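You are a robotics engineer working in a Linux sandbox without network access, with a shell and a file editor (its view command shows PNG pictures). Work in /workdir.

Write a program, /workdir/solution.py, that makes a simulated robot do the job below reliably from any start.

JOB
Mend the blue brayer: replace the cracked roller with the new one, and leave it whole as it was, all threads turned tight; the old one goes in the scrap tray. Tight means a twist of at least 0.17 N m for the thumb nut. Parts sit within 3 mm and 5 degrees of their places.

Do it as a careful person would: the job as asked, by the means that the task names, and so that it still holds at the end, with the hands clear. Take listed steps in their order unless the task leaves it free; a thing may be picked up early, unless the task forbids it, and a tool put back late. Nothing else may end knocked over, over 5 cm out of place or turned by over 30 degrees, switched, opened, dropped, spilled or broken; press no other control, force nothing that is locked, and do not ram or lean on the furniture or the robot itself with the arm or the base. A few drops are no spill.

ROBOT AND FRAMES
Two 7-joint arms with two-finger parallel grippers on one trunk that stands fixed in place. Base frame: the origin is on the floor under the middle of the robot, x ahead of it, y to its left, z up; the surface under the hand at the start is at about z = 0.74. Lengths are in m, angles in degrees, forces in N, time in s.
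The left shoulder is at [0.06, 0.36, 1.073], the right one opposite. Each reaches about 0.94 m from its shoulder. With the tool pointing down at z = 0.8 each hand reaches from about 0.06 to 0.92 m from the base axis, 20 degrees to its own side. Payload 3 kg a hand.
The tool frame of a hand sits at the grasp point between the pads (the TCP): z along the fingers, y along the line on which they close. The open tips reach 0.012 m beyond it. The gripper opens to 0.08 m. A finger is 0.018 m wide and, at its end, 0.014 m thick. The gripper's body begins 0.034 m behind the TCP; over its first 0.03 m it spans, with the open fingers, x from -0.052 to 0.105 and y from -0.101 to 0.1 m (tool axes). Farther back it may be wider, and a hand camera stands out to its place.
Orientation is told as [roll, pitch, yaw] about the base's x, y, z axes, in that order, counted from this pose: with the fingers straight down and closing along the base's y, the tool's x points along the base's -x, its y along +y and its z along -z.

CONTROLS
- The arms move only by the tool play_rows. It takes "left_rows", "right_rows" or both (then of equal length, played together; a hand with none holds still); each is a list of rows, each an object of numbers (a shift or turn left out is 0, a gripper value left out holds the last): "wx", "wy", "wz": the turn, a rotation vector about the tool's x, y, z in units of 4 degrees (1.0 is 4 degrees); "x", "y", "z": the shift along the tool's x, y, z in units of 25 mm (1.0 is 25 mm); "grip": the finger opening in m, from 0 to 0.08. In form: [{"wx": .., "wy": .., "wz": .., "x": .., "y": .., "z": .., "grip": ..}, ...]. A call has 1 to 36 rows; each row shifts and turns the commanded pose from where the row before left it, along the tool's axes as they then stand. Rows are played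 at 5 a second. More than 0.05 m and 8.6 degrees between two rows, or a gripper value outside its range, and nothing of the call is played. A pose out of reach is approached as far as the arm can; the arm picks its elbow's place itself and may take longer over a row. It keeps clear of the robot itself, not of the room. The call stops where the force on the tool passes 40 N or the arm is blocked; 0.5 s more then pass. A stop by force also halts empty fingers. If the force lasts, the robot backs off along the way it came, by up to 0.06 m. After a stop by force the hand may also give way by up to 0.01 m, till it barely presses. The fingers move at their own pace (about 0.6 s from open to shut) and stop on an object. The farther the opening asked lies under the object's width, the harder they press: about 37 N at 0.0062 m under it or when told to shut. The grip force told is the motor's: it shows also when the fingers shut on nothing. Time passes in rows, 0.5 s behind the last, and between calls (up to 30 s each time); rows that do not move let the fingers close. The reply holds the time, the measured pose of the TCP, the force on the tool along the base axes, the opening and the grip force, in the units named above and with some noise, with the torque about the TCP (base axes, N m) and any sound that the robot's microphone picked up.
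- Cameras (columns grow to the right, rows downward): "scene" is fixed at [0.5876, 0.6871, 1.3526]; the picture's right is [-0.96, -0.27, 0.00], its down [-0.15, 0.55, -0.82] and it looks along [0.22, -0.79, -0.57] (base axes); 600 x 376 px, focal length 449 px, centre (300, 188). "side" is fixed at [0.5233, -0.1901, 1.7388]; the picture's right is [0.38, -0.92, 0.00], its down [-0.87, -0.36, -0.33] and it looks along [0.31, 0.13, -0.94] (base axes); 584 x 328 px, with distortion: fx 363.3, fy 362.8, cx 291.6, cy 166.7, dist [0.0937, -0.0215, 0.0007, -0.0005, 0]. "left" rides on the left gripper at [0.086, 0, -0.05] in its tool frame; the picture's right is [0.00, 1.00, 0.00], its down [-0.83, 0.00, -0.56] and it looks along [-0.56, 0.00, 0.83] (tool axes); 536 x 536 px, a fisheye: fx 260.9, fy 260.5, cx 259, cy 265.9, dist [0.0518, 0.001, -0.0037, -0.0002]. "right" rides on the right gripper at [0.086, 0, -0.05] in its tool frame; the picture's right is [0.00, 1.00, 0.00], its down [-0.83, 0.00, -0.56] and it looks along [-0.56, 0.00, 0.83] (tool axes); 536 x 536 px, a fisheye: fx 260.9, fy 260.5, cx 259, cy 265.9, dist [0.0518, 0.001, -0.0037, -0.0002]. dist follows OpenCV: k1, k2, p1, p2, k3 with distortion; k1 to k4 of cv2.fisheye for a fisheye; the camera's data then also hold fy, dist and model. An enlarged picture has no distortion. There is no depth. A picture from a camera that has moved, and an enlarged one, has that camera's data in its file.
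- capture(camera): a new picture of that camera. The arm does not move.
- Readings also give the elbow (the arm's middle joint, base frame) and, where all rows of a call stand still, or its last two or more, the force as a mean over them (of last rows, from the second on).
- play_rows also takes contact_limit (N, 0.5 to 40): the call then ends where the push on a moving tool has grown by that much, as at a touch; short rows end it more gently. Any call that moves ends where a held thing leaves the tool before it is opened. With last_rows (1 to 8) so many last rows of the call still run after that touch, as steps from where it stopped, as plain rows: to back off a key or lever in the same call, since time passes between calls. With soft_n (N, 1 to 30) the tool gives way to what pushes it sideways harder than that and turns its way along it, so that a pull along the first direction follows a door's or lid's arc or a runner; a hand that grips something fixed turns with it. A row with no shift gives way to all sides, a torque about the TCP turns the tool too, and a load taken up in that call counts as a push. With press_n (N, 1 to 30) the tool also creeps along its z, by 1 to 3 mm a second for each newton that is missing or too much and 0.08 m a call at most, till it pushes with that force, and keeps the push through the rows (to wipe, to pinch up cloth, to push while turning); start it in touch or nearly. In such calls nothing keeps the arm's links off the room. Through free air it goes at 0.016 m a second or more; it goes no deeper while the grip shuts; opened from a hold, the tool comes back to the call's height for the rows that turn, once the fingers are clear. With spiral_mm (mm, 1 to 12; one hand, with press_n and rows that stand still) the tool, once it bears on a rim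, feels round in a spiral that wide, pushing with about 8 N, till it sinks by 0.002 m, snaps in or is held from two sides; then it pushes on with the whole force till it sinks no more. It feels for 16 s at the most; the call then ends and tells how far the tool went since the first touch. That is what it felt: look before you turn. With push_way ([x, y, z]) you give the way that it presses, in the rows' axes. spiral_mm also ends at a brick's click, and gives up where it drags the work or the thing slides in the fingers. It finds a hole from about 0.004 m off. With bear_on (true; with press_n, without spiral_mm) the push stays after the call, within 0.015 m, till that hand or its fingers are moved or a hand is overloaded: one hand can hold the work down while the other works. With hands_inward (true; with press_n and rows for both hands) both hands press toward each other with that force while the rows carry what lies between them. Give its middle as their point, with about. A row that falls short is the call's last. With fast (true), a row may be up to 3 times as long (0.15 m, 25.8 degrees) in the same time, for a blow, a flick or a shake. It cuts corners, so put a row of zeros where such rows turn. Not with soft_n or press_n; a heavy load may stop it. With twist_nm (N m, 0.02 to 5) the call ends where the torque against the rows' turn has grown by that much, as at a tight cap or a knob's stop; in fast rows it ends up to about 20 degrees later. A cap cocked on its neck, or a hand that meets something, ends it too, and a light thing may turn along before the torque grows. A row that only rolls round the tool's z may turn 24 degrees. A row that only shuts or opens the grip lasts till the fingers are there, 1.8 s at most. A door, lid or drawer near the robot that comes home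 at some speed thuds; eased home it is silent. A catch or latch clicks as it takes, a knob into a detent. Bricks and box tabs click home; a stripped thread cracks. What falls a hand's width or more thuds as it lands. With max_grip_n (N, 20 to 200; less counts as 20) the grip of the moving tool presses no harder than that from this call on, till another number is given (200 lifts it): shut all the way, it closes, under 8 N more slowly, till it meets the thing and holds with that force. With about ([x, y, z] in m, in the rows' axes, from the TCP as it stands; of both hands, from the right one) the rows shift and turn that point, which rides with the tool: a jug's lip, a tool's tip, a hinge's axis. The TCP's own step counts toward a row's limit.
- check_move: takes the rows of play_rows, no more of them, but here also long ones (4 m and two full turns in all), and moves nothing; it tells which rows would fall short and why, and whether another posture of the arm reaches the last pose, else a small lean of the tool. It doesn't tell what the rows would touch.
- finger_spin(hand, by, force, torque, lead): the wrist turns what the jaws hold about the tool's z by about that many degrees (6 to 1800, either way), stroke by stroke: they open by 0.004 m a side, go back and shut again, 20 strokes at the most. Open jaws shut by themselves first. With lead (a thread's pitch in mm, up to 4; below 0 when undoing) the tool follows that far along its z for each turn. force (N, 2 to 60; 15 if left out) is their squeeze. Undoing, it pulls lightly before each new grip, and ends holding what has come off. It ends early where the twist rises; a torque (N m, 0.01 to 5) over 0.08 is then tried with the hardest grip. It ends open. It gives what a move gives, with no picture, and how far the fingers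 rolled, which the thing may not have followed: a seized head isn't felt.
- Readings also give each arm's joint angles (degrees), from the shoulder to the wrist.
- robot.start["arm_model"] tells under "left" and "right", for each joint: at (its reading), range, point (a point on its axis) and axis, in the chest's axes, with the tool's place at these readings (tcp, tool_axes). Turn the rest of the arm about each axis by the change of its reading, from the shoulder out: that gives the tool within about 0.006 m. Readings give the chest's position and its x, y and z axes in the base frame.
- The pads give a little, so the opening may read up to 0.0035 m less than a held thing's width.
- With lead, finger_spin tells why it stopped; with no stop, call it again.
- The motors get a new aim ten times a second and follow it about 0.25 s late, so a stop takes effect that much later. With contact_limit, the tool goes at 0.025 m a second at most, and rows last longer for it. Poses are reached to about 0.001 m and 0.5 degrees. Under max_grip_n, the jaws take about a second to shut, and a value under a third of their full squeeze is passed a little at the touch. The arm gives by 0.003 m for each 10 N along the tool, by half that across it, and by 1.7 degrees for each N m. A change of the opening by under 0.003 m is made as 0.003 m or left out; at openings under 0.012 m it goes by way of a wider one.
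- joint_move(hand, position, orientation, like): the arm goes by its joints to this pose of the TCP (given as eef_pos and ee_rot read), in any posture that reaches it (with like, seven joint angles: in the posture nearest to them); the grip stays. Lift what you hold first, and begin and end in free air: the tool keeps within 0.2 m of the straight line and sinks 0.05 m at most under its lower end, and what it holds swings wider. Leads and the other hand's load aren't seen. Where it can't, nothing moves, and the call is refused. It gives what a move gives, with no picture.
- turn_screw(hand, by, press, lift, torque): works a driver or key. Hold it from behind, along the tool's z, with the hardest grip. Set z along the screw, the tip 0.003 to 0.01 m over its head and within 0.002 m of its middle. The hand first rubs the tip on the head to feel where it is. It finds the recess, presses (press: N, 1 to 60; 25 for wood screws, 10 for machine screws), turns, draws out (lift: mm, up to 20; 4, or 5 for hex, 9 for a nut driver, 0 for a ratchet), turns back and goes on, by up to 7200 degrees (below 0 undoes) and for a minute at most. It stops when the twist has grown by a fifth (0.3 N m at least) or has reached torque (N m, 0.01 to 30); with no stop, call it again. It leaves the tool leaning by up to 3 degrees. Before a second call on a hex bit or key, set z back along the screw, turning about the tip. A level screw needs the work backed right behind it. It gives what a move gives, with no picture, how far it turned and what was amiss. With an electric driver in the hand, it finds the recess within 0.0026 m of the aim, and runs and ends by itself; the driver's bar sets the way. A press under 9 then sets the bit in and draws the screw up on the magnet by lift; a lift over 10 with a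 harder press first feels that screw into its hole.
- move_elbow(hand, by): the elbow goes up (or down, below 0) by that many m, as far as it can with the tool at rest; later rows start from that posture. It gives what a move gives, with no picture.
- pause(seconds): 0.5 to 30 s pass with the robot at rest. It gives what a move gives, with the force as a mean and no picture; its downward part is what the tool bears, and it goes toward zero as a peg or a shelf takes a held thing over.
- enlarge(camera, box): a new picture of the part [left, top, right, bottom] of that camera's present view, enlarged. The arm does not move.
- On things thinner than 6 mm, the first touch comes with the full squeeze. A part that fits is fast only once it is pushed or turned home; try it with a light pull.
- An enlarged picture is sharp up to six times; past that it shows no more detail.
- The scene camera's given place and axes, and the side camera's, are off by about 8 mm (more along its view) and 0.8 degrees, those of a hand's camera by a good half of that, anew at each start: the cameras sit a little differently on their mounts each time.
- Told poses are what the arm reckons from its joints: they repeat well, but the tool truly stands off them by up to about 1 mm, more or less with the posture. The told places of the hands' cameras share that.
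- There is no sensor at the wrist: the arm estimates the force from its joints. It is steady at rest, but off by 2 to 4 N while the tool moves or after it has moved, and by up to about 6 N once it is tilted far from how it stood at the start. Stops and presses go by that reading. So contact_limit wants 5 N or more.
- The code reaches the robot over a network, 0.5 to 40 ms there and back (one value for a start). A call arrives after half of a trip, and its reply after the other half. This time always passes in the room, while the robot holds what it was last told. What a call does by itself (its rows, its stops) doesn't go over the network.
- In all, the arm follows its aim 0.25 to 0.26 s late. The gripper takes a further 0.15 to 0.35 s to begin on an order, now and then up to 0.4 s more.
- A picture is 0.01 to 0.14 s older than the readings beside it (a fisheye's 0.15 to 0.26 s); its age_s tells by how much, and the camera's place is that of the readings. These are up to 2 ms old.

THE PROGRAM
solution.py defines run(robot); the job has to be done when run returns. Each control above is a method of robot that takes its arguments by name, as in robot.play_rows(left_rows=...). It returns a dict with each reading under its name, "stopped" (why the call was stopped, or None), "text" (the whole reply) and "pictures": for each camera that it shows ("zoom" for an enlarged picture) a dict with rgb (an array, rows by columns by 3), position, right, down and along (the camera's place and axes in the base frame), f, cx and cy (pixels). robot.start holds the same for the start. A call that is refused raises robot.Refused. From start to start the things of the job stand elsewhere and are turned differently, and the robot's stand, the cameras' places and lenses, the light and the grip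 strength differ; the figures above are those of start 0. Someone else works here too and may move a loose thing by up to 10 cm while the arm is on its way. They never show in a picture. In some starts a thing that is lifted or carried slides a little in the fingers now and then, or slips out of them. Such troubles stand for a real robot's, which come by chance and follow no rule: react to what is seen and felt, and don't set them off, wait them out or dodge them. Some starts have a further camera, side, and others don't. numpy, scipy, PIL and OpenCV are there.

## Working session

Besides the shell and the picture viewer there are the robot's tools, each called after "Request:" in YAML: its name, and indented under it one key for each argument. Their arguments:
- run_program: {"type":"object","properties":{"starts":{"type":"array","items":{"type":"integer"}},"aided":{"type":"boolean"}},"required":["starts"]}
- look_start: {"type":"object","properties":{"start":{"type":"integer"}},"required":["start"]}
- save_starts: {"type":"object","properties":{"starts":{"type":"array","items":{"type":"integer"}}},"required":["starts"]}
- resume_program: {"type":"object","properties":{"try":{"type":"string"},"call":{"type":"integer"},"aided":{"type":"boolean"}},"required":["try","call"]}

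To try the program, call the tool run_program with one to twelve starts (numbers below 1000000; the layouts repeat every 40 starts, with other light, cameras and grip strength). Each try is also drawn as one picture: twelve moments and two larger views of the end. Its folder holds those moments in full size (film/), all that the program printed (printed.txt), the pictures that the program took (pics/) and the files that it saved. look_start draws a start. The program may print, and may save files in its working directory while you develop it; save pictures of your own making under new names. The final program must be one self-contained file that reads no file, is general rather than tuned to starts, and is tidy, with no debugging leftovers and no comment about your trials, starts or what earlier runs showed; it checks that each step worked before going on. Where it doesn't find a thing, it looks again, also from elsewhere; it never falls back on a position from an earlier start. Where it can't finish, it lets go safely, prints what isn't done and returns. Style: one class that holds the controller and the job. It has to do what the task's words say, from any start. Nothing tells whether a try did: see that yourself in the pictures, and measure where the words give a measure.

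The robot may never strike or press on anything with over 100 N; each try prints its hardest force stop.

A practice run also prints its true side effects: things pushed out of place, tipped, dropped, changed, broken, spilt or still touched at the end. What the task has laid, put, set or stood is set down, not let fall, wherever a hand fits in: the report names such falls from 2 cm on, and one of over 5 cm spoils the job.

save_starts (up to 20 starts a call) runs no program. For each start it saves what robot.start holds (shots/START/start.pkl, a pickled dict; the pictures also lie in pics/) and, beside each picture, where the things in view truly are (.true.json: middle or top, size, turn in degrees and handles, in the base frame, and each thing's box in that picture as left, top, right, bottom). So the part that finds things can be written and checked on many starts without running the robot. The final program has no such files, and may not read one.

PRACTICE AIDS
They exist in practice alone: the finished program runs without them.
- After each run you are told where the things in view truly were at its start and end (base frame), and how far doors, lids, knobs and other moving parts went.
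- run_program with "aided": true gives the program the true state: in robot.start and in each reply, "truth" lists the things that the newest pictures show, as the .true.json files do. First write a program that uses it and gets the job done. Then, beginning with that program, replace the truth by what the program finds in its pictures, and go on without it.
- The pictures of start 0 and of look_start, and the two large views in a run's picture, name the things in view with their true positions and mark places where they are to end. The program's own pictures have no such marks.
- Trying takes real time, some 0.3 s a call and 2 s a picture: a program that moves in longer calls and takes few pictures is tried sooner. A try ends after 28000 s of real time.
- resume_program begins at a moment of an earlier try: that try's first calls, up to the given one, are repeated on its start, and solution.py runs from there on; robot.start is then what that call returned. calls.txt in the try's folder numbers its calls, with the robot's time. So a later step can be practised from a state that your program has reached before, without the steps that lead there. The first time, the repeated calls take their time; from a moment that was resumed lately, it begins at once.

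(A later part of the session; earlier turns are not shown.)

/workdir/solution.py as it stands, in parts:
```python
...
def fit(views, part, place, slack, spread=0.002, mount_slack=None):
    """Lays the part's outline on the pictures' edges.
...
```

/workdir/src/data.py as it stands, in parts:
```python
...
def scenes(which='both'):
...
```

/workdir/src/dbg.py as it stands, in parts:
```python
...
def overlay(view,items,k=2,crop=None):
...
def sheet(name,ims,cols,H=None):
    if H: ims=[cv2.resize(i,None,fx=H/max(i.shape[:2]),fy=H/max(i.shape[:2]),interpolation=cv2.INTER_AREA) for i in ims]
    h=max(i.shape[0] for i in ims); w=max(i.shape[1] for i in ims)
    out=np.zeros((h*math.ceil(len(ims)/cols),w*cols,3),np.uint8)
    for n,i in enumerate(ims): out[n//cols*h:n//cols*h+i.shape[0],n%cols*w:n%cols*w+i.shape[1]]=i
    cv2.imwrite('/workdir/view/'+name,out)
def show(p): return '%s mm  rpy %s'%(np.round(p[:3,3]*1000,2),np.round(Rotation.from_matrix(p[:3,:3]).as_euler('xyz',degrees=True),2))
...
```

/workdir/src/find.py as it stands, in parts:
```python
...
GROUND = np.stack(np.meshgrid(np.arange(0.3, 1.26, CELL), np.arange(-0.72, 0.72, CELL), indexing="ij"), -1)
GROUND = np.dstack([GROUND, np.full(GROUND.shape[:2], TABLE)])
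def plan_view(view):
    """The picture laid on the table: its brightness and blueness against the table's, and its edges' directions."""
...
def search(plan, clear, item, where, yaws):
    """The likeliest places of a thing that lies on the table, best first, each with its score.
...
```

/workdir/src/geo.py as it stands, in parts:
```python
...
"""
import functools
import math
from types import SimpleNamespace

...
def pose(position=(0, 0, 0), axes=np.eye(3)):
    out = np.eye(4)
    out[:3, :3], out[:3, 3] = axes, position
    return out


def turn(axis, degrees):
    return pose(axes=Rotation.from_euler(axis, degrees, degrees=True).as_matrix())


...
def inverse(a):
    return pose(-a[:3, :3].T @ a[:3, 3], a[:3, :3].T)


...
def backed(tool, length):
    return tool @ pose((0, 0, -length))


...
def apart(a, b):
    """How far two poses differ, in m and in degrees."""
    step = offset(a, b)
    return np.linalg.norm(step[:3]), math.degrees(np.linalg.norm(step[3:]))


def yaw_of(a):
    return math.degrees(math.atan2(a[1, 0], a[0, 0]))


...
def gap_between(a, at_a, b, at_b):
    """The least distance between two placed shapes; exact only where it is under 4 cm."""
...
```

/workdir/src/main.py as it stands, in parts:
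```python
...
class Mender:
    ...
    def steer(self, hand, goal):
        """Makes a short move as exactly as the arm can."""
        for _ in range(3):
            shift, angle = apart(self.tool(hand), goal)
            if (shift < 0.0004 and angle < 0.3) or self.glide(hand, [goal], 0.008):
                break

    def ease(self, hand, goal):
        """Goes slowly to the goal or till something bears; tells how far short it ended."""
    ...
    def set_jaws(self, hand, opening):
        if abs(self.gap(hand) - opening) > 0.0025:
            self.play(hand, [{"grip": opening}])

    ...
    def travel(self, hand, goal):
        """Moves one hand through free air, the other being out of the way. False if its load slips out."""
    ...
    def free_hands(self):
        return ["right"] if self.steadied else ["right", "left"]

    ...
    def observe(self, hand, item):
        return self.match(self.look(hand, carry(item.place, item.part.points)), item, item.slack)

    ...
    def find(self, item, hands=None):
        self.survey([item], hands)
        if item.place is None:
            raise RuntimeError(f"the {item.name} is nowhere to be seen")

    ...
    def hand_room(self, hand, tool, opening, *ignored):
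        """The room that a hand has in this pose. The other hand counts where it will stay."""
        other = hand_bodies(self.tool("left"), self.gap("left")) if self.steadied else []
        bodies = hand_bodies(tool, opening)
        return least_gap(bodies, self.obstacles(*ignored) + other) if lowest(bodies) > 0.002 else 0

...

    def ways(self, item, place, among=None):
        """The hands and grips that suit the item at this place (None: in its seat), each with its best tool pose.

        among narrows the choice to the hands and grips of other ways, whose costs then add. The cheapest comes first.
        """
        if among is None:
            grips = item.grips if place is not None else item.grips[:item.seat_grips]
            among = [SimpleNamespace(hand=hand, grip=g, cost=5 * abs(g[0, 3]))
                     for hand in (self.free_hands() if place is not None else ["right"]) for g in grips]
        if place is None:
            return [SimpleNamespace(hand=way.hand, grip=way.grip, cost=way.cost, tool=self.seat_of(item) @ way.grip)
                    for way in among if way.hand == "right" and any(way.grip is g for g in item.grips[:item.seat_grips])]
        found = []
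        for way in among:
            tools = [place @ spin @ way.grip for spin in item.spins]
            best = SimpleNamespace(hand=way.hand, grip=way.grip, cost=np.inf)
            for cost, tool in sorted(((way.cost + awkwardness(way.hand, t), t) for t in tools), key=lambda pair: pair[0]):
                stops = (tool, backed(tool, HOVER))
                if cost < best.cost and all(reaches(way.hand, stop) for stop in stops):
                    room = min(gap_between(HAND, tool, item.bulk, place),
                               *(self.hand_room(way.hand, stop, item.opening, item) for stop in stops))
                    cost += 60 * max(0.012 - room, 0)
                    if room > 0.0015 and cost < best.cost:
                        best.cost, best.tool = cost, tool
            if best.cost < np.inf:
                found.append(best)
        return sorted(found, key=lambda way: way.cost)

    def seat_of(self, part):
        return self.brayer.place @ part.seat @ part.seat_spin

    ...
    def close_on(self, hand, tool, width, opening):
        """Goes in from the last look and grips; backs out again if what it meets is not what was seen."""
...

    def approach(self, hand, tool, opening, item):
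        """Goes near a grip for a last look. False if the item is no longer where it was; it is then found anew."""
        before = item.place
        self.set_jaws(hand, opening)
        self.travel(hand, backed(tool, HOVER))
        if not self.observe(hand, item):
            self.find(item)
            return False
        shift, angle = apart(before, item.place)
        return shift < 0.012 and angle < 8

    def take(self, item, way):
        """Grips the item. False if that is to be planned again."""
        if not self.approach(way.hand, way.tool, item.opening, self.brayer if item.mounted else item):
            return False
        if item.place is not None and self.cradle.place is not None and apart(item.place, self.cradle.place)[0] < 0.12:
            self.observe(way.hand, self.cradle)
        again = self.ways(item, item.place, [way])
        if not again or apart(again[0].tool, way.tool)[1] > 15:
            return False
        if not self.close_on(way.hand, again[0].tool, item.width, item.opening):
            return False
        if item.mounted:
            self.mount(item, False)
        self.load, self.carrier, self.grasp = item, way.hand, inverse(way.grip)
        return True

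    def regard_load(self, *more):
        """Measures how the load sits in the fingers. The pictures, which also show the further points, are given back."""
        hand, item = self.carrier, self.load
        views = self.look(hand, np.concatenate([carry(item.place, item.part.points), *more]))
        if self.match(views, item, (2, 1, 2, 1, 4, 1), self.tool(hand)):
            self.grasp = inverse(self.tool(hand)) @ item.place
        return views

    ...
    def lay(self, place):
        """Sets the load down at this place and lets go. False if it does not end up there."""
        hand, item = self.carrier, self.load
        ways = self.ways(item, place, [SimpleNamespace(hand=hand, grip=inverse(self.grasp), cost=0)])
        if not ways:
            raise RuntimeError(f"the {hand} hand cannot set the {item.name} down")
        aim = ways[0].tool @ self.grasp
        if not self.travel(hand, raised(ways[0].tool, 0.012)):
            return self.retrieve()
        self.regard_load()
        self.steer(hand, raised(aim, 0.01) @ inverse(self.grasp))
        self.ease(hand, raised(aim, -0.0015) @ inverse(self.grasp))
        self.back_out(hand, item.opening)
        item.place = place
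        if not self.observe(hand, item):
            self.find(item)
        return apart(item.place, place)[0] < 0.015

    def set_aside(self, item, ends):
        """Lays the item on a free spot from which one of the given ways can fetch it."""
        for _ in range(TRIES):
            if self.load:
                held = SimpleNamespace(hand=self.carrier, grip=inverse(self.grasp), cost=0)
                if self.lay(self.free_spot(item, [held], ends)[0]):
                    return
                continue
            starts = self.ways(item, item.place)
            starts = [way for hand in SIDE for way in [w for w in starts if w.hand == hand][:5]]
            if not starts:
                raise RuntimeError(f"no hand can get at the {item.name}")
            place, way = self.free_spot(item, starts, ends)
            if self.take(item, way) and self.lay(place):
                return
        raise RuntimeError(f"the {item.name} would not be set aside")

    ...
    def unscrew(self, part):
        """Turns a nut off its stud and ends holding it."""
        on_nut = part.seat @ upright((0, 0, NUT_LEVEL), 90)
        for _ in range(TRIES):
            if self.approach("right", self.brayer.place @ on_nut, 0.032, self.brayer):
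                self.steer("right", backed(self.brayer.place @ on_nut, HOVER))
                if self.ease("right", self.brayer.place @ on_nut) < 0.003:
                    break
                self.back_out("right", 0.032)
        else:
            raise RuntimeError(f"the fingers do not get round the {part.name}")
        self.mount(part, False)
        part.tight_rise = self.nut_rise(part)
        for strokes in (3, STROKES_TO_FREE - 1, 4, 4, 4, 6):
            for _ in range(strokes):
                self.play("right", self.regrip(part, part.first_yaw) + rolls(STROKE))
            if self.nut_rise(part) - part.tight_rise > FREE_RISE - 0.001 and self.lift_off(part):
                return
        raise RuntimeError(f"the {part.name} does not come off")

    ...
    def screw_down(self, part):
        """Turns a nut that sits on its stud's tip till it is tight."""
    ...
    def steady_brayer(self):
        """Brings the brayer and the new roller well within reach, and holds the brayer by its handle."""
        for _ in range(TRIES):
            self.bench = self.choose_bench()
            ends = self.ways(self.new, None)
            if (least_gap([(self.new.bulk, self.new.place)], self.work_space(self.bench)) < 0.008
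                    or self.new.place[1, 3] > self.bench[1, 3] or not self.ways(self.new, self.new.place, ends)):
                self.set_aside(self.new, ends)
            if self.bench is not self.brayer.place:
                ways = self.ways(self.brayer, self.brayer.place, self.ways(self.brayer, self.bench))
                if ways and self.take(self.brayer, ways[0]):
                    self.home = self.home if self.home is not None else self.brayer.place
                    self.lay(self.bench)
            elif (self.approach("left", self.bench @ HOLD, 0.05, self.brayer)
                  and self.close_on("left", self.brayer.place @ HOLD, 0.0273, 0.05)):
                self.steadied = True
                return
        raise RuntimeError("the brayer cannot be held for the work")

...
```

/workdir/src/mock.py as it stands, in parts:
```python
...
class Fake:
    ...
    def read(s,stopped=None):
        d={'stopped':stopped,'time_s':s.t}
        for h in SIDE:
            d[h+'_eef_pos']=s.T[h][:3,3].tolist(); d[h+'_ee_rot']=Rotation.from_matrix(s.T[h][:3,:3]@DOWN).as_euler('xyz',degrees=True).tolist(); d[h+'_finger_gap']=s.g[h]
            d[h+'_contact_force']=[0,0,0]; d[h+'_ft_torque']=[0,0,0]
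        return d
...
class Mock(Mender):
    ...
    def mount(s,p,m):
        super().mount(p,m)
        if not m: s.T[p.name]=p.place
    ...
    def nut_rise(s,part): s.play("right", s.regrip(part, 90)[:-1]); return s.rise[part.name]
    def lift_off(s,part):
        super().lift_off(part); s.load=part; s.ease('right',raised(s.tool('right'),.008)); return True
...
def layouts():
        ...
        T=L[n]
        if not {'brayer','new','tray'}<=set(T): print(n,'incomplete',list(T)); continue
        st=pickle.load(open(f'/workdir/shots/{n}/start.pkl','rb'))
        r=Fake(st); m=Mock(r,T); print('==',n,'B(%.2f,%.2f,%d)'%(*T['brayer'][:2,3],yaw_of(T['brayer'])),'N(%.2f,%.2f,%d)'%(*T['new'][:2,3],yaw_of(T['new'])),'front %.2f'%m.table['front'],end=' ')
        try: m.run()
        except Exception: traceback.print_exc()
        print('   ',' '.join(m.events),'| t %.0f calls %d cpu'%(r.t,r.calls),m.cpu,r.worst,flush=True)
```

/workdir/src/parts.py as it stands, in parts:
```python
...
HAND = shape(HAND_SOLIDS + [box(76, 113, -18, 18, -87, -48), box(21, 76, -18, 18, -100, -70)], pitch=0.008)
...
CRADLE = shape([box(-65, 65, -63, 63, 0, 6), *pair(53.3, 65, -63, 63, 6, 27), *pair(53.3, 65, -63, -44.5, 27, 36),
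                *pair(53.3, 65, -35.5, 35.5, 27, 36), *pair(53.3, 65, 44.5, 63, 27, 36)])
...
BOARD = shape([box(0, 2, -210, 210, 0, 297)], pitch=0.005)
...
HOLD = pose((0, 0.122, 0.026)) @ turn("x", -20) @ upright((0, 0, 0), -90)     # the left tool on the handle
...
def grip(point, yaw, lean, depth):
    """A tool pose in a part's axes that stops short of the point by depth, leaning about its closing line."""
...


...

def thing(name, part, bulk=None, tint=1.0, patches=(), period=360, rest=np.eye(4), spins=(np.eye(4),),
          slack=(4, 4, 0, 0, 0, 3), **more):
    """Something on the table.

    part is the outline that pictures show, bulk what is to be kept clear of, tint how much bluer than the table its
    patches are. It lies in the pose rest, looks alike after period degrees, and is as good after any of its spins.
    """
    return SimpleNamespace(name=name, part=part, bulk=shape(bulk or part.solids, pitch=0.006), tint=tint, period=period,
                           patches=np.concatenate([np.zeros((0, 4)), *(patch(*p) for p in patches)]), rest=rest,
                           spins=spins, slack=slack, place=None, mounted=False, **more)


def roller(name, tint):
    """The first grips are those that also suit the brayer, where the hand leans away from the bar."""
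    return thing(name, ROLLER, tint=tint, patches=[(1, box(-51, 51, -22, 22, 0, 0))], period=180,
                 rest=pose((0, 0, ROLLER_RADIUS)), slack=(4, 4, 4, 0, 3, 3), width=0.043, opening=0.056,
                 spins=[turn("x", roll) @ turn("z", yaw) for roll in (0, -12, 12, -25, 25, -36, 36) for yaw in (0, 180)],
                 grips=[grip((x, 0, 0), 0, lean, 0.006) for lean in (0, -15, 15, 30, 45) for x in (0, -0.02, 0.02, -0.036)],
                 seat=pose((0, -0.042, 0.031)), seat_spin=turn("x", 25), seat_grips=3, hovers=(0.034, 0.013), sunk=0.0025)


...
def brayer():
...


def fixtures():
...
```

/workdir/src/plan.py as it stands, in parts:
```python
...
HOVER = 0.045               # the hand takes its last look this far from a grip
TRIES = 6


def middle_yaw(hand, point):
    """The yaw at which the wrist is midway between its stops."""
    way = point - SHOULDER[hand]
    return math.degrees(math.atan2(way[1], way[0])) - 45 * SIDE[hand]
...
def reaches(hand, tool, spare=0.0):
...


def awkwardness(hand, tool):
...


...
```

View /workdir/view/far.png

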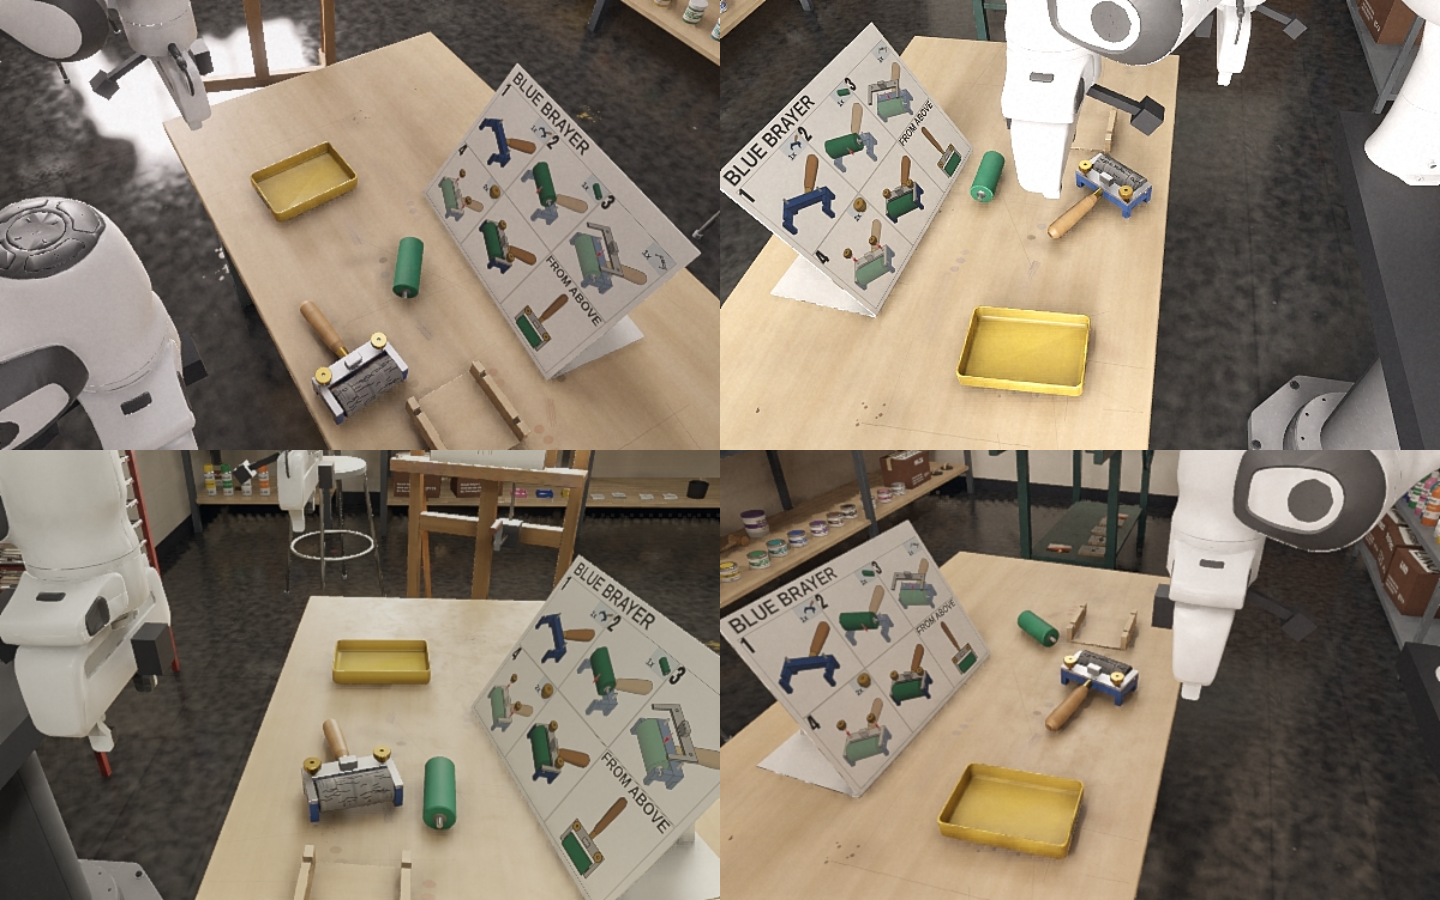

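```bash
cd /workdir/src; python3 - <<'E'
s=open('main.py').read()
a=s.index('    def ways(self'); b=s.index('    def seat_of(')
s=s[:a]+'''    def ways(self, item, place, among=None, skews=(0,)):
        """The hands and grips that suit the item at this place (None: in its seat), each with its best tool pose.

        among narrows the choice to the hands and grips of other ways, whose costs then add. The cheapest comes first.
        With skews the jaws may come at the item askew by so many degrees; they turn it as they shut.
        """
        if among is None:
            among = [Way(hand, g, 5 * abs(g[0, 3])) for hand in self.free_hands() for g in item.grips]
        if place is None:
            return [way._replace(tool=self.seat_of(item) @ way.grip, opening=item.opening) for way in among
                    if way.hand == "right" and any(way.grip is g for g in item.grips[:item.seat_grips])]
        found = []
        for way in among:
            point, choices = pose((way.grip[0, 3], 0, 0)), []
            for spin, skew in itertools.product(item.spins, skews):
                tool = place @ spin @ point @ turn("z", skew) @ inverse(point) @ way.grip
                cost = way.cost + awkwardness(way.hand, tool) + abs(skew) / 100
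                choices.append(way._replace(cost=cost, tool=tool, opening=item.opening + 0.0006 * abs(skew)))
            best = way._replace(cost=np.inf)
            for choice in sorted(choices, key=by_cost):
                stops = (choice.tool, backed(choice.tool, HOVER))
                if choice.cost < best.cost and all(reaches(way.hand, stop) for stop in stops):
                    room = min(gap_between(HAND, choice.tool, item.bulk, place),
                               *(self.hand_room(way.hand, stop, choice.opening, item) for stop in stops))
                    if room > 0.0015:
                        best = min(best, choice._replace(cost=choice.cost + 60 * max(0.012 - room, 0)), key=by_cost)
            if best.cost < np.inf:
                found.append(best)
        return sorted(found, key=by_cost)

'''+s[b:]
a=s.index('    def approach(self'); b=s.index('    def regard_load(')
s=s[:a]+'''    def approach(self, hand, tool, opening, item):
        """Goes near a grip for a last look, and gives the corrected grip; None if that is to be planned again."""
        before = item.place
        self.set_jaws(hand, opening)
        self.travel(hand, backed(tool, HOVER))
        if not self.observe(hand, item):
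            self.find(item)
            return None
        if self.cradle.place is not None and gap_between(item.bulk, item.place, CRADLE, self.cradle.place) < 0.02:
            self.observe(hand, self.cradle)
        shift, angle = apart(before, item.place)
        tool = item.place @ inverse(before) @ tool
        fits = reaches(hand, tool, -0.005) and self.hand_room(hand, tool, opening, item) > 0.001
        return tool if fits and shift < 0.012 and angle < 8 else None

    def take(self, item, way):
        """Grips the item. False if that is to be planned again."""
        tool = self.approach(way.hand, way.tool, way.opening, self.brayer if item.mounted else item)
        if tool is None or not self.close_on(way.hand, tool, item.width, way.opening):
            return False
        if item.mounted:
            self.mount(item, False)
        self.load, self.carrier, self.grasp = item, way.hand, inverse(way.grip)
        return True

'''+s[b:]
s=s.replace("[SimpleNamespace(hand=hand, grip=inverse(self.grasp), cost=0)]","[Way(hand, inverse(self.grasp), 0)]")
s=s.replace("held = SimpleNamespace(hand=self.carrier, grip=inverse(self.grasp), cost=0)","held = Way(self.carrier, inverse(self.grasp), 0)")
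s=s.replace("            starts = self.ways(item, item.place)\n","            starts = self.ways(item, item.place) or self.ways(item, item.place, skews=item.skews)\n")
s=s.replace('''            elif (self.approach("left", self.bench @ HOLD, 0.05, self.brayer)
                  and self.close_on("left", self.brayer.place @ HOLD, 0.0273, 0.05)):
                self.steadied = True
                return
''','''                continue
            tool = self.approach("left", self.bench @ HOLD, 0.05, self.brayer)
            if tool is not None and self.close_on("left", tool, 0.0273, 0.05):
                self.steadied = True
                return
''')
s=s.replace('''            if self.approach("right", self.brayer.place @ on_nut, 0.032, self.brayer):
                self.steer("right", backed(self.brayer.place @ on_nut, HOVER))
                if self.ease("right", self.brayer.place @ on_nut) < 0.003:
''','''            tool = self.approach("right", self.brayer.place @ on_nut, 0.032, self.brayer)
            if tool is not None:
                self.steer("right", backed(tool, HOVER))
                if self.ease("right", tool) < 0.003:
''')
open('main.py','w').write(s)
s=open('plan.py').read()
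s=s.replace('TRIES = 6\n','TRIES = 6\n\n# A way to handle a part: grip is the tool\'s pose in the part\'s axes, tool its pose in the room.\nWay = collections.namedtuple("Way", "hand grip cost tool opening", defaults=(None, None))\nby_cost = operator.attrgetter("cost")\n')
open('plan.py','w').write(s)
s=open('geo.py').read()
s=s.replace('import functools\nimport math\n','import collections\nimport functools\nimport itertools\nimport math\nimport operator\n')
open('geo.py','w').write(s)
s=open('parts.py').read()
s=s.replace("spins=(np.eye(4),),\n          slack","spins=(np.eye(4),),\n          skews=(0,), slack").replace("spins=spins, slack","spins=spins, skews=skews, slack")
s=s.replace("for roll in (0, -12, 12, -25, 25, -36, 36)","for roll in (0, -10, 10, -18, 18, -27, 27)")
s=s.replace("width=0.043, opening=0.056,","width=0.043, opening=0.056,\n                 skews=(-15, 15, -30, 30),")
s=s.replace("for lean in (0, -15, 15, 30, 45) for x in (0, -0.02, 0.02, -0.036)]","for lean in (0, -15, 15, 30, 40) for x in (0, -0.02, 0.02, 0.036)]")
open('parts.py','w').write(s)
s=open('mock.py').read()
s=s.replace("    def lift_off(s","    def screw_down(s,part): s.T[part.name]=part.place; return super().screw_down(part)\n    def lift_off(s")
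open('mock.py','w').write(s)
E
cat > t14.py <<'E'
from mock import *
import data
L=layouts()
board=fixtures()[0]
for n,V,T in data.scenes('start'):
    if 'board' in L[n]: continue
    best=[]
    for h,v in V.items():
        plan=plan_view(v); clear=minimum_filter(plan.seen,3)
        where=maximum_filter(clear,15)&(GROUND[...,0]>.75)&(GROUND[...,0]<1.08)&(np.abs(GROUND[...,1])<.4)
        for sc,pl in search(plan,clear,board,where,np.arange(-50,50,1.5))[:3]:
            p,sh=fit([v],board.part,pl,1.5*np.array(board.slack)); best.append((sc+2*sh,sc,sh,h,p))
    b=max(best,key=lambda b:b[0]); print(n,b[1:4],show(b[4]))
    L[n]['board']=b[4]@turn('y',-27)
pickle.dump(L,open('layouts.pkl','wb'))
for n in L: print(n,sorted(L[n]))
E
export OMP_NUM_THREADS=1 OPENBLAS_NUM_THREADS=1; time python3 t14.py
```

```text
0 (np.float64(0.9141990188788103), 0.5928235774690455, 'right') [1019.98   28.46  739.13] mm  rpy [ 0.61 27.23 -3.14]
1 (np.float64(1.6452786222525386), 0.673927973647144, 'right') [871.08  94.39 739.39] mm  rpy [-0.54 27.09 -5.22]
2 (np.float64(0.9660138037964123), 0.6214802542725346, 'right') [914.23  20.   737.12] mm  rpy [ 0.29 27.86 -8.29]
4 (np.float64(1.12564344885016), 0.5534069872319453, 'right') [864.94 -59.6  736.35] mm  rpy [ 0.42 27.73 -3.76]
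5 (np.float64(1.2982689088035677), 0.7662151917141287, 'left') [943.15  16.44 738.28] mm  rpy [ -0.37  27.9  -16.1 ]
6 (np.float64(1.0184165071719427), 0.5435206104790972, 'right') [925.23 -44.95 738.25] mm  rpy [ -1.44  26.89 -17.28]
9 (np.float64(0.9210595937977161), 0.7071365802322777, 'left') [ 946.62 -240.4   739.01] mm  rpy [ 0.86 27.65 -4.93]
10 (np.float64(1.5839924257257882), 0.7817442248607503, 'right') [ 907.67 -237.94  744.2 ] mm  rpy [-0.54 26.94 12.36]
11 (np.float64(1.370107311800598), 0.666966945396787, 'right') [927.5   65.97 737.1 ] mm  rpy [ 0.52 28.06 -4.95]
12 (np.float64(1.1476300806431472), 0.3414657068155382, 'right') [1066.75   31.11  739.37] mm  rpy [ -0.62  26.89 -37.05]
14 (np.float64(1.0218421104681394), 0.6899084016896676, 'left') [927.81  91.05 746.88] mm  rpy [ -1.63  27.1  -10.49]
15 (np.float64(1.4001944629305298), 0.7100403927492372, 'right') [ 926.17 -135.34  739.02] mm  rpy [-0.14 27.27 18.76]
17 (np.float64(1.7847041713989658), 0.6807730739181106, 'right') [ 901.02 -135.16  742.96] mm  rpy [ 0.35 27.22  1.77]
18 (np.float64(1.3189409951693547), 0.31979522994249177, 'right') [1057.62 -159.54  741.46] mm  rpy [  1.42  26.82 -33.5 ]
19 (np.float64(1.2711463863853187), 0.7098024221027599, 'right') [941.67 127.93 737.66] mm  rpy [ 1.72 27.74 -0.7 ]
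21 (np.float64(0.8695913587552666), 0.3504415129286212, 'left') [784.03 -45.52 736.94] mm  rpy [  1.79  26.93 -11.67]
22 (np.float64(1.4192220554446084), 0.6912766373070487, 'right') [984.44 -44.53 738.4 ] mm  rpy [-0.82 27.18  9.4 ]
23 (np.float64(1.7560693606159745), 0.7040921808606353, 'left') [944.5  -38.52 740.21] mm  rpy [-0.42 27.29 -5.11]
24 (np.float64(1.122208481834691), 0.7676276438163988, 'right') [ 904.7  -157.54  728.82] mm  rpy [-0.22 27.06  7.76]
25 (np.float64(1.6314770229392632), 0.5472011874178573, 'left') [ 893.25 -188.68  736.67] mm  rpy [-0.84 28.08 -0.66]
26 (np.float64(1.2727958433582636), 0.729050194737555, 'right') [ 977.22 -180.1   737.53] mm  rpy [ 0.99 27.01 17.51]
27 (np.float64(0.9439708556691919), 0.7655685946080811, 'left') [927.31 102.4  736.39] mm  rpy [ -0.51  27.08 -16.6 ]
28 (np.float64(1.303975810194036), 0.6678155138574797, 'right') [940.1  -45.61 741.13] mm  rpy [ 1.14 27.03 13.56]
29 (np.float64(1.3668830660493336), 0.6945993032585196, 'right') [941.41  21.35 740.79] mm  rpy [ 1.14 26.98 -0.99]
30 (np.float64(1.3967523145077487), 0.7251418738772994, 'right') [ 935.22 -206.47  734.34] mm  rpy [ 0.17 27.11  1.92]
31 (np.float64(1.638312885723892), 0.7512995971485125, 'left') [908.81 -89.44 734.92] mm  rpy [ 1.07 27.61  7.36]
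32 (np.float64(1.5080788437051886), 0.7659472789221663, 'right') [931.42  56.57 736.05] mm  rpy [  0.46  28.32 -16.92]
35 (np.float64(1.550402492277163), 0.7277443291823988, 'right') [973.18 -12.31 736.79] mm  rpy [-1.38 27.17  7.19]
36 (np.float64(1.3745865058284634), 0.7041240331837949, 'left') [944.5  -98.23 738.09] mm  rpy [-0.33 27.8   0.09]
0 ['board', 'brayer', 'cradle', 'new', 'tray']
1 ['board', 'brayer', 'cradle', 'new', 'tray']
2 ['board', 'brayer', 'cradle', 'new', 'tray']
3 ['board', 'brayer', 'cradle', 'new', 'tray']
4 ['board', 'brayer', 'cradle', 'new', 'tray']
5 ['board', 'brayer', 'cradle', 'new', 'tray']
6 ['board', 'brayer', 'cradle', 'new', 'tray']
7 ['board', 'brayer', 'cradle', 'new', 'tray']
8 ['board', 'brayer', 'cradle', 'new', 'tray']
9 ['board', 'brayer', 'new', 'tray']
10 ['board', 'brayer', 'cradle', 'new', 'tray']
11 ['board', 'brayer', 'cradle', 'new', 'tray']
12 ['board', 'brayer', 'cradle', 'new', 'tray']
13 ['board', 'brayer', 'cradle', 'new', 'tray']
14 ['board', 'brayer', 'cradle', 'new', 'tray']
15 ['board', 'brayer', 'cradle', 'new', 'tray']
16 ['board', 'brayer', 'cradle', 'new', 'tray']
17 ['board', 'brayer', 'cradle', 'new', 'tray']
18 ['board', 'brayer', 'new', 'tray']
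19 ['board', 'brayer', 'cradle', 'new', 'tray']
20 ['board', 'brayer', 'cradle', 'new', 'tray']
21 ['board', 'brayer', 'cradle', 'new', 'tray']
22 ['board', 'brayer', 'cradle', 'new', 'tray']
23 ['board', 'brayer', 'cradle', 'new', 'tray']
24 ['board', 'brayer', 'cradle', 'new', 'tray']
25 ['board', 'brayer', 'cradle', 'new', 'tray']
26 ['board', 'brayer', 'cradle', 'new', 'tray']
27 ['board', 'brayer', 'cradle', 'new', 'tray']
28 ['board', 'brayer', 'cradle', 'new', 'tray']
29 ['board', 'brayer', 'cradle', 'new', 'tray']
30 ['board', 'brayer', 'cradle', 'new', 'tray']
31 ['board', 'brayer', 'new', 'tray']
32 ['board', 'brayer', 'cradle', 'new', 'tray']
33 ['board', 'brayer', 'cradle', 'new', 'tray']
34 ['board', 'brayer', 'cradle', 'new', 'tray']
35 ['board', 'brayer', 'cradle', 'new', 'tray']
36 ['board', 'brayer', 'cradle', 'new', 'tray']
37 ['board', 'brayer', 'cradle', 'new', 'tray']
38 ['board', 'brayer', 'cradle', 'new', 'tray']
39 ['board', 'brayer', 'cradle', 'new', 'tray']
real	1m0.357s
user	0m59.591s
sys	0m0.768s
```

```bash
cd /workdir/src; cat > t15.py <<'E'
from mock import *
import data,dbg
L=layouts()
board=fixtures()[0]; ims=[]
for n,V,T in data.scenes('start'):
    if n in (12,18,21,0,4,6):
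        for h in ('left','right'): ims.append(dbg.overlay(V[h],[(BOARD,L[n]['board']@turn('y',27))],k=1))
dbg.sheet('b.png',ims,4,450)
E
python3 t15.py
```

```text
(no output)
```

View /workdir/view/b.png

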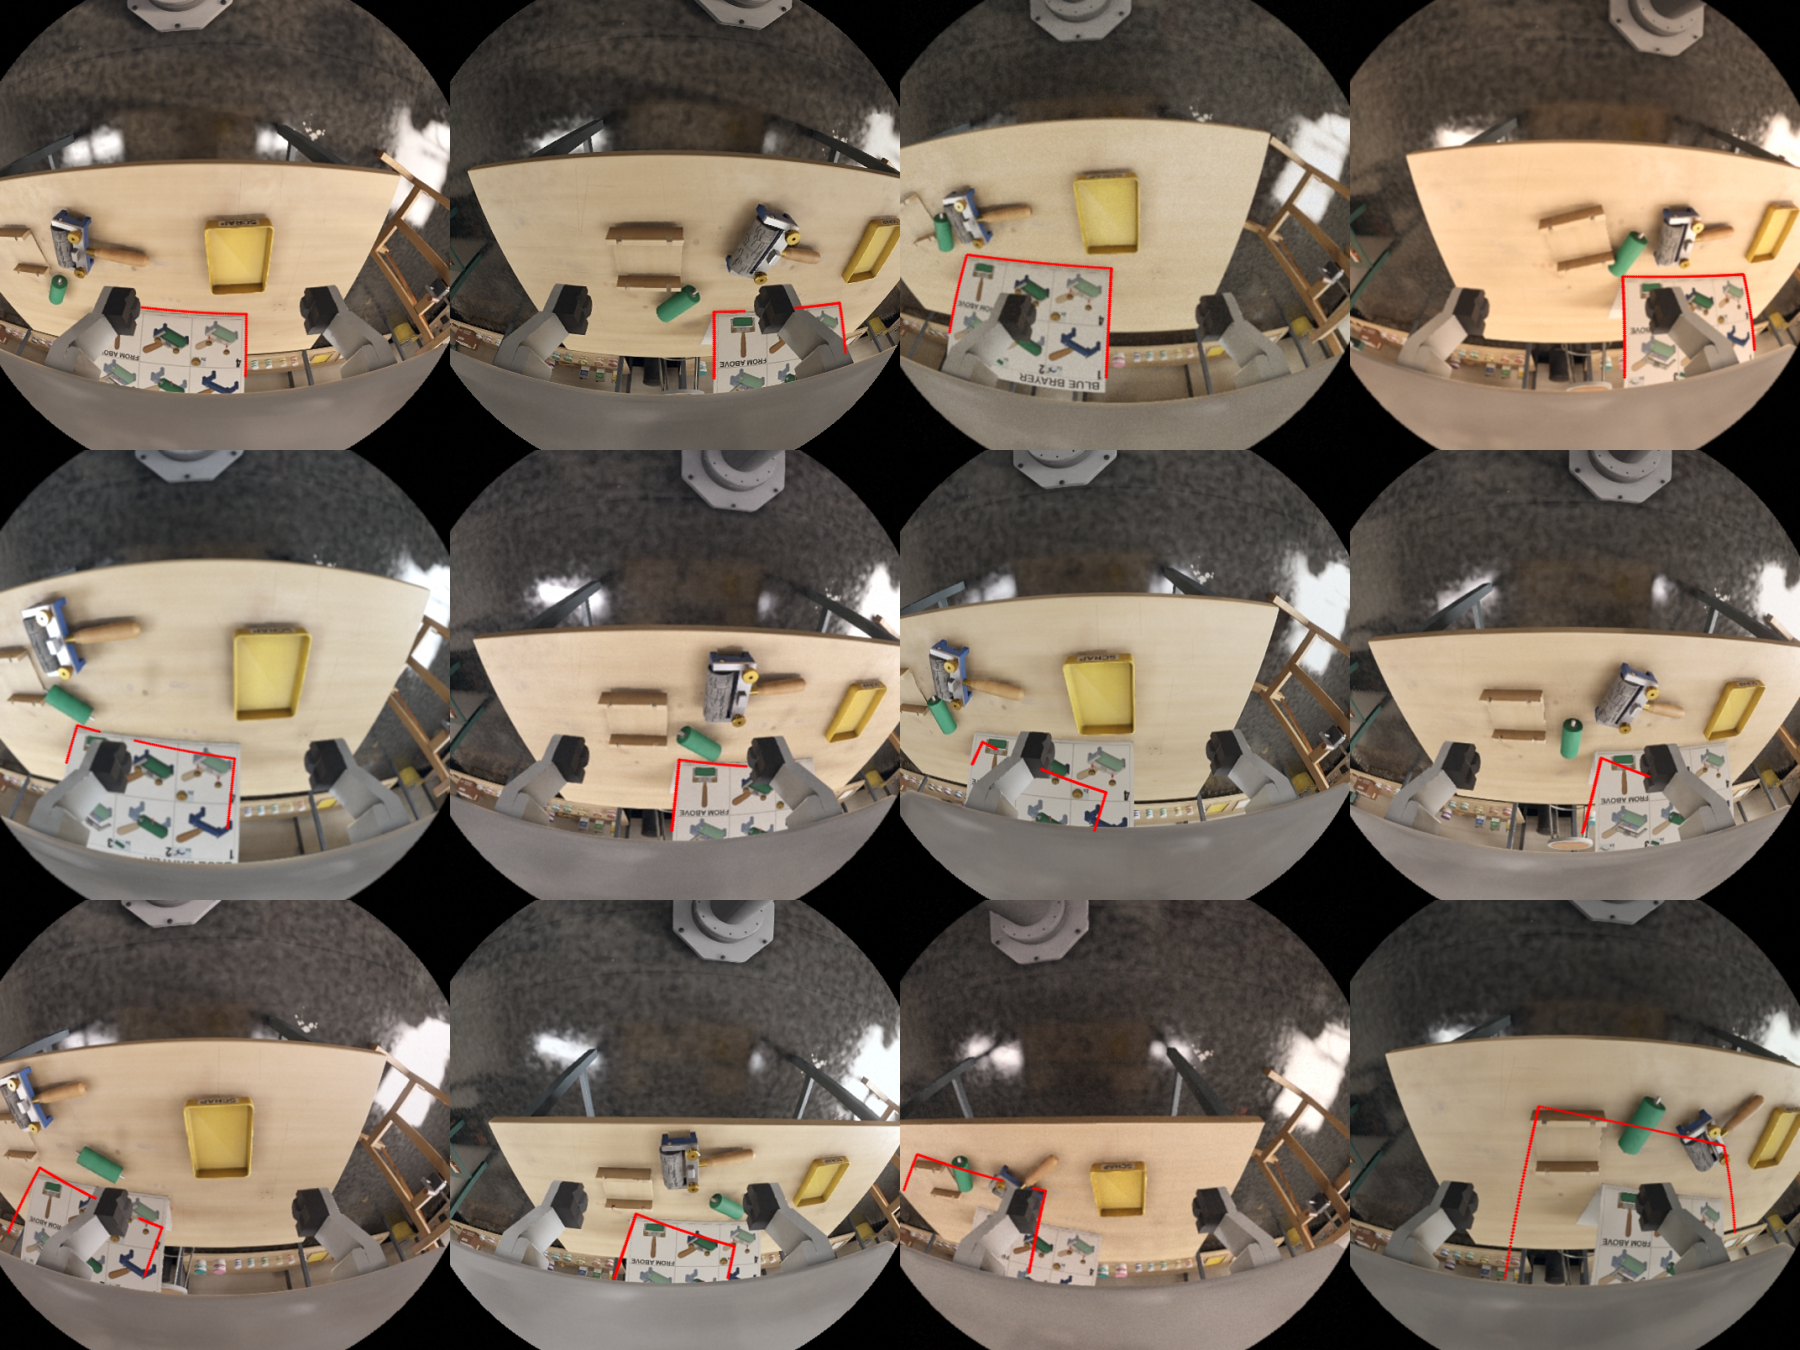

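```bash
cd /workdir/src; cat > t16.py <<'E'
from mock import *
import data,dbg
board=fixtures()[0]; ims=[]
for n,V,T in data.scenes('start'):
    if n in (12,21,6):
        for h in ('left','right'):
            v=V[h]; plan=plan_view(v); clear=minimum_filter(plan.seen,3)
            tint=np.clip(plan.blue/.15,-1,1)*clear
            e=plan.edges*clear
            hsv=np.dstack([(np.angle(e)/np.pi*90)%180,np.full(e.shape,255),np.clip(np.abs(e)*400,0,255)]).astype(np.uint8)
            a=cv2.cvtColor(hsv,cv2.COLOR_HSV2BGR); b=cv2.cvtColor((tint*127+128).astype(np.uint8),cv2.COLOR_GRAY2BGR)
            where=maximum_filter(clear,15)&(GROUND[...,0]>.75)&(GROUND[...,0]<1.08)&(np.abs(GROUND[...,1])<.4)
            print(n,h,[(round(sc,2),np.round(pl[:2,3],2),round(yaw_of(pl))) for sc,pl in search(plan,clear,board,where,np.arange(-50,50,1.5))])
            ims+= [a,b]
dbg.sheet('b.png',ims,4)
E
python3 t16.py
```

```text
6 left [(np.float64(1.27), array([0.86, 0.4 ]), -50), (np.float64(1.09), array([ 0.79, -0.06]), 19), (np.float64(1.02), array([0.82, 0.37]), 4), (np.float64(0.99), array([0.76, 0.4 ]), -16), (np.float64(0.99), array([ 0.77, -0.06]), 23)]
6 right [(np.float64(1.02), array([ 0.92, -0.06]), -17), (np.float64(0.98), array([ 0.87, -0.12]), -49), (np.float64(0.98), array([ 0.83, -0.15]), -49), (np.float64(0.95), array([ 0.9 , -0.05]), -4), (np.float64(0.93), array([ 1.04, -0.08]), -35)]
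12 left [(np.float64(1.11), array([ 0.77, -0.05]), 7), (np.float64(1.09), array([ 0.86, -0.03]), 35), (np.float64(1.07), array([ 0.84, -0.04]), 31), (np.float64(1.06), array([ 0.82, -0.05]), 26), (np.float64(1.02), array([ 0.85, -0.05]), 23)]
12 right [(np.float64(1.15), array([1.06, 0.02]), -35), (np.float64(1.14), array([1.07, 0.02]), -30), (np.float64(1.05), array([1.04, 0.  ]), -41), (np.float64(1.01), array([ 1.07, -0.02]), -50), (np.float64(0.95), array([ 0.93, -0.07]), -35)]
21 left [(np.float64(0.87), array([ 0.79, -0.05]), -12), (np.float64(0.87), array([ 0.8 , -0.05]), -14), (np.float64(0.81), array([0.78, 0.08]), 13), (np.float64(0.8), array([0.76, 0.08]), 12), (np.float64(0.76), array([ 0.88, -0.16]), 49)]
21 right [(np.float64(0.84), array([ 1.06, -0.05]), -47), (np.float64(0.83), array([ 1.07, -0.  ]), -50), (np.float64(0.83), array([0.82, 0.07]), 13), (np.float64(0.81), array([ 0.95, -0.05]), 49), (np.float64(0.8), array([0.8 , 0.09]), -12)]
```

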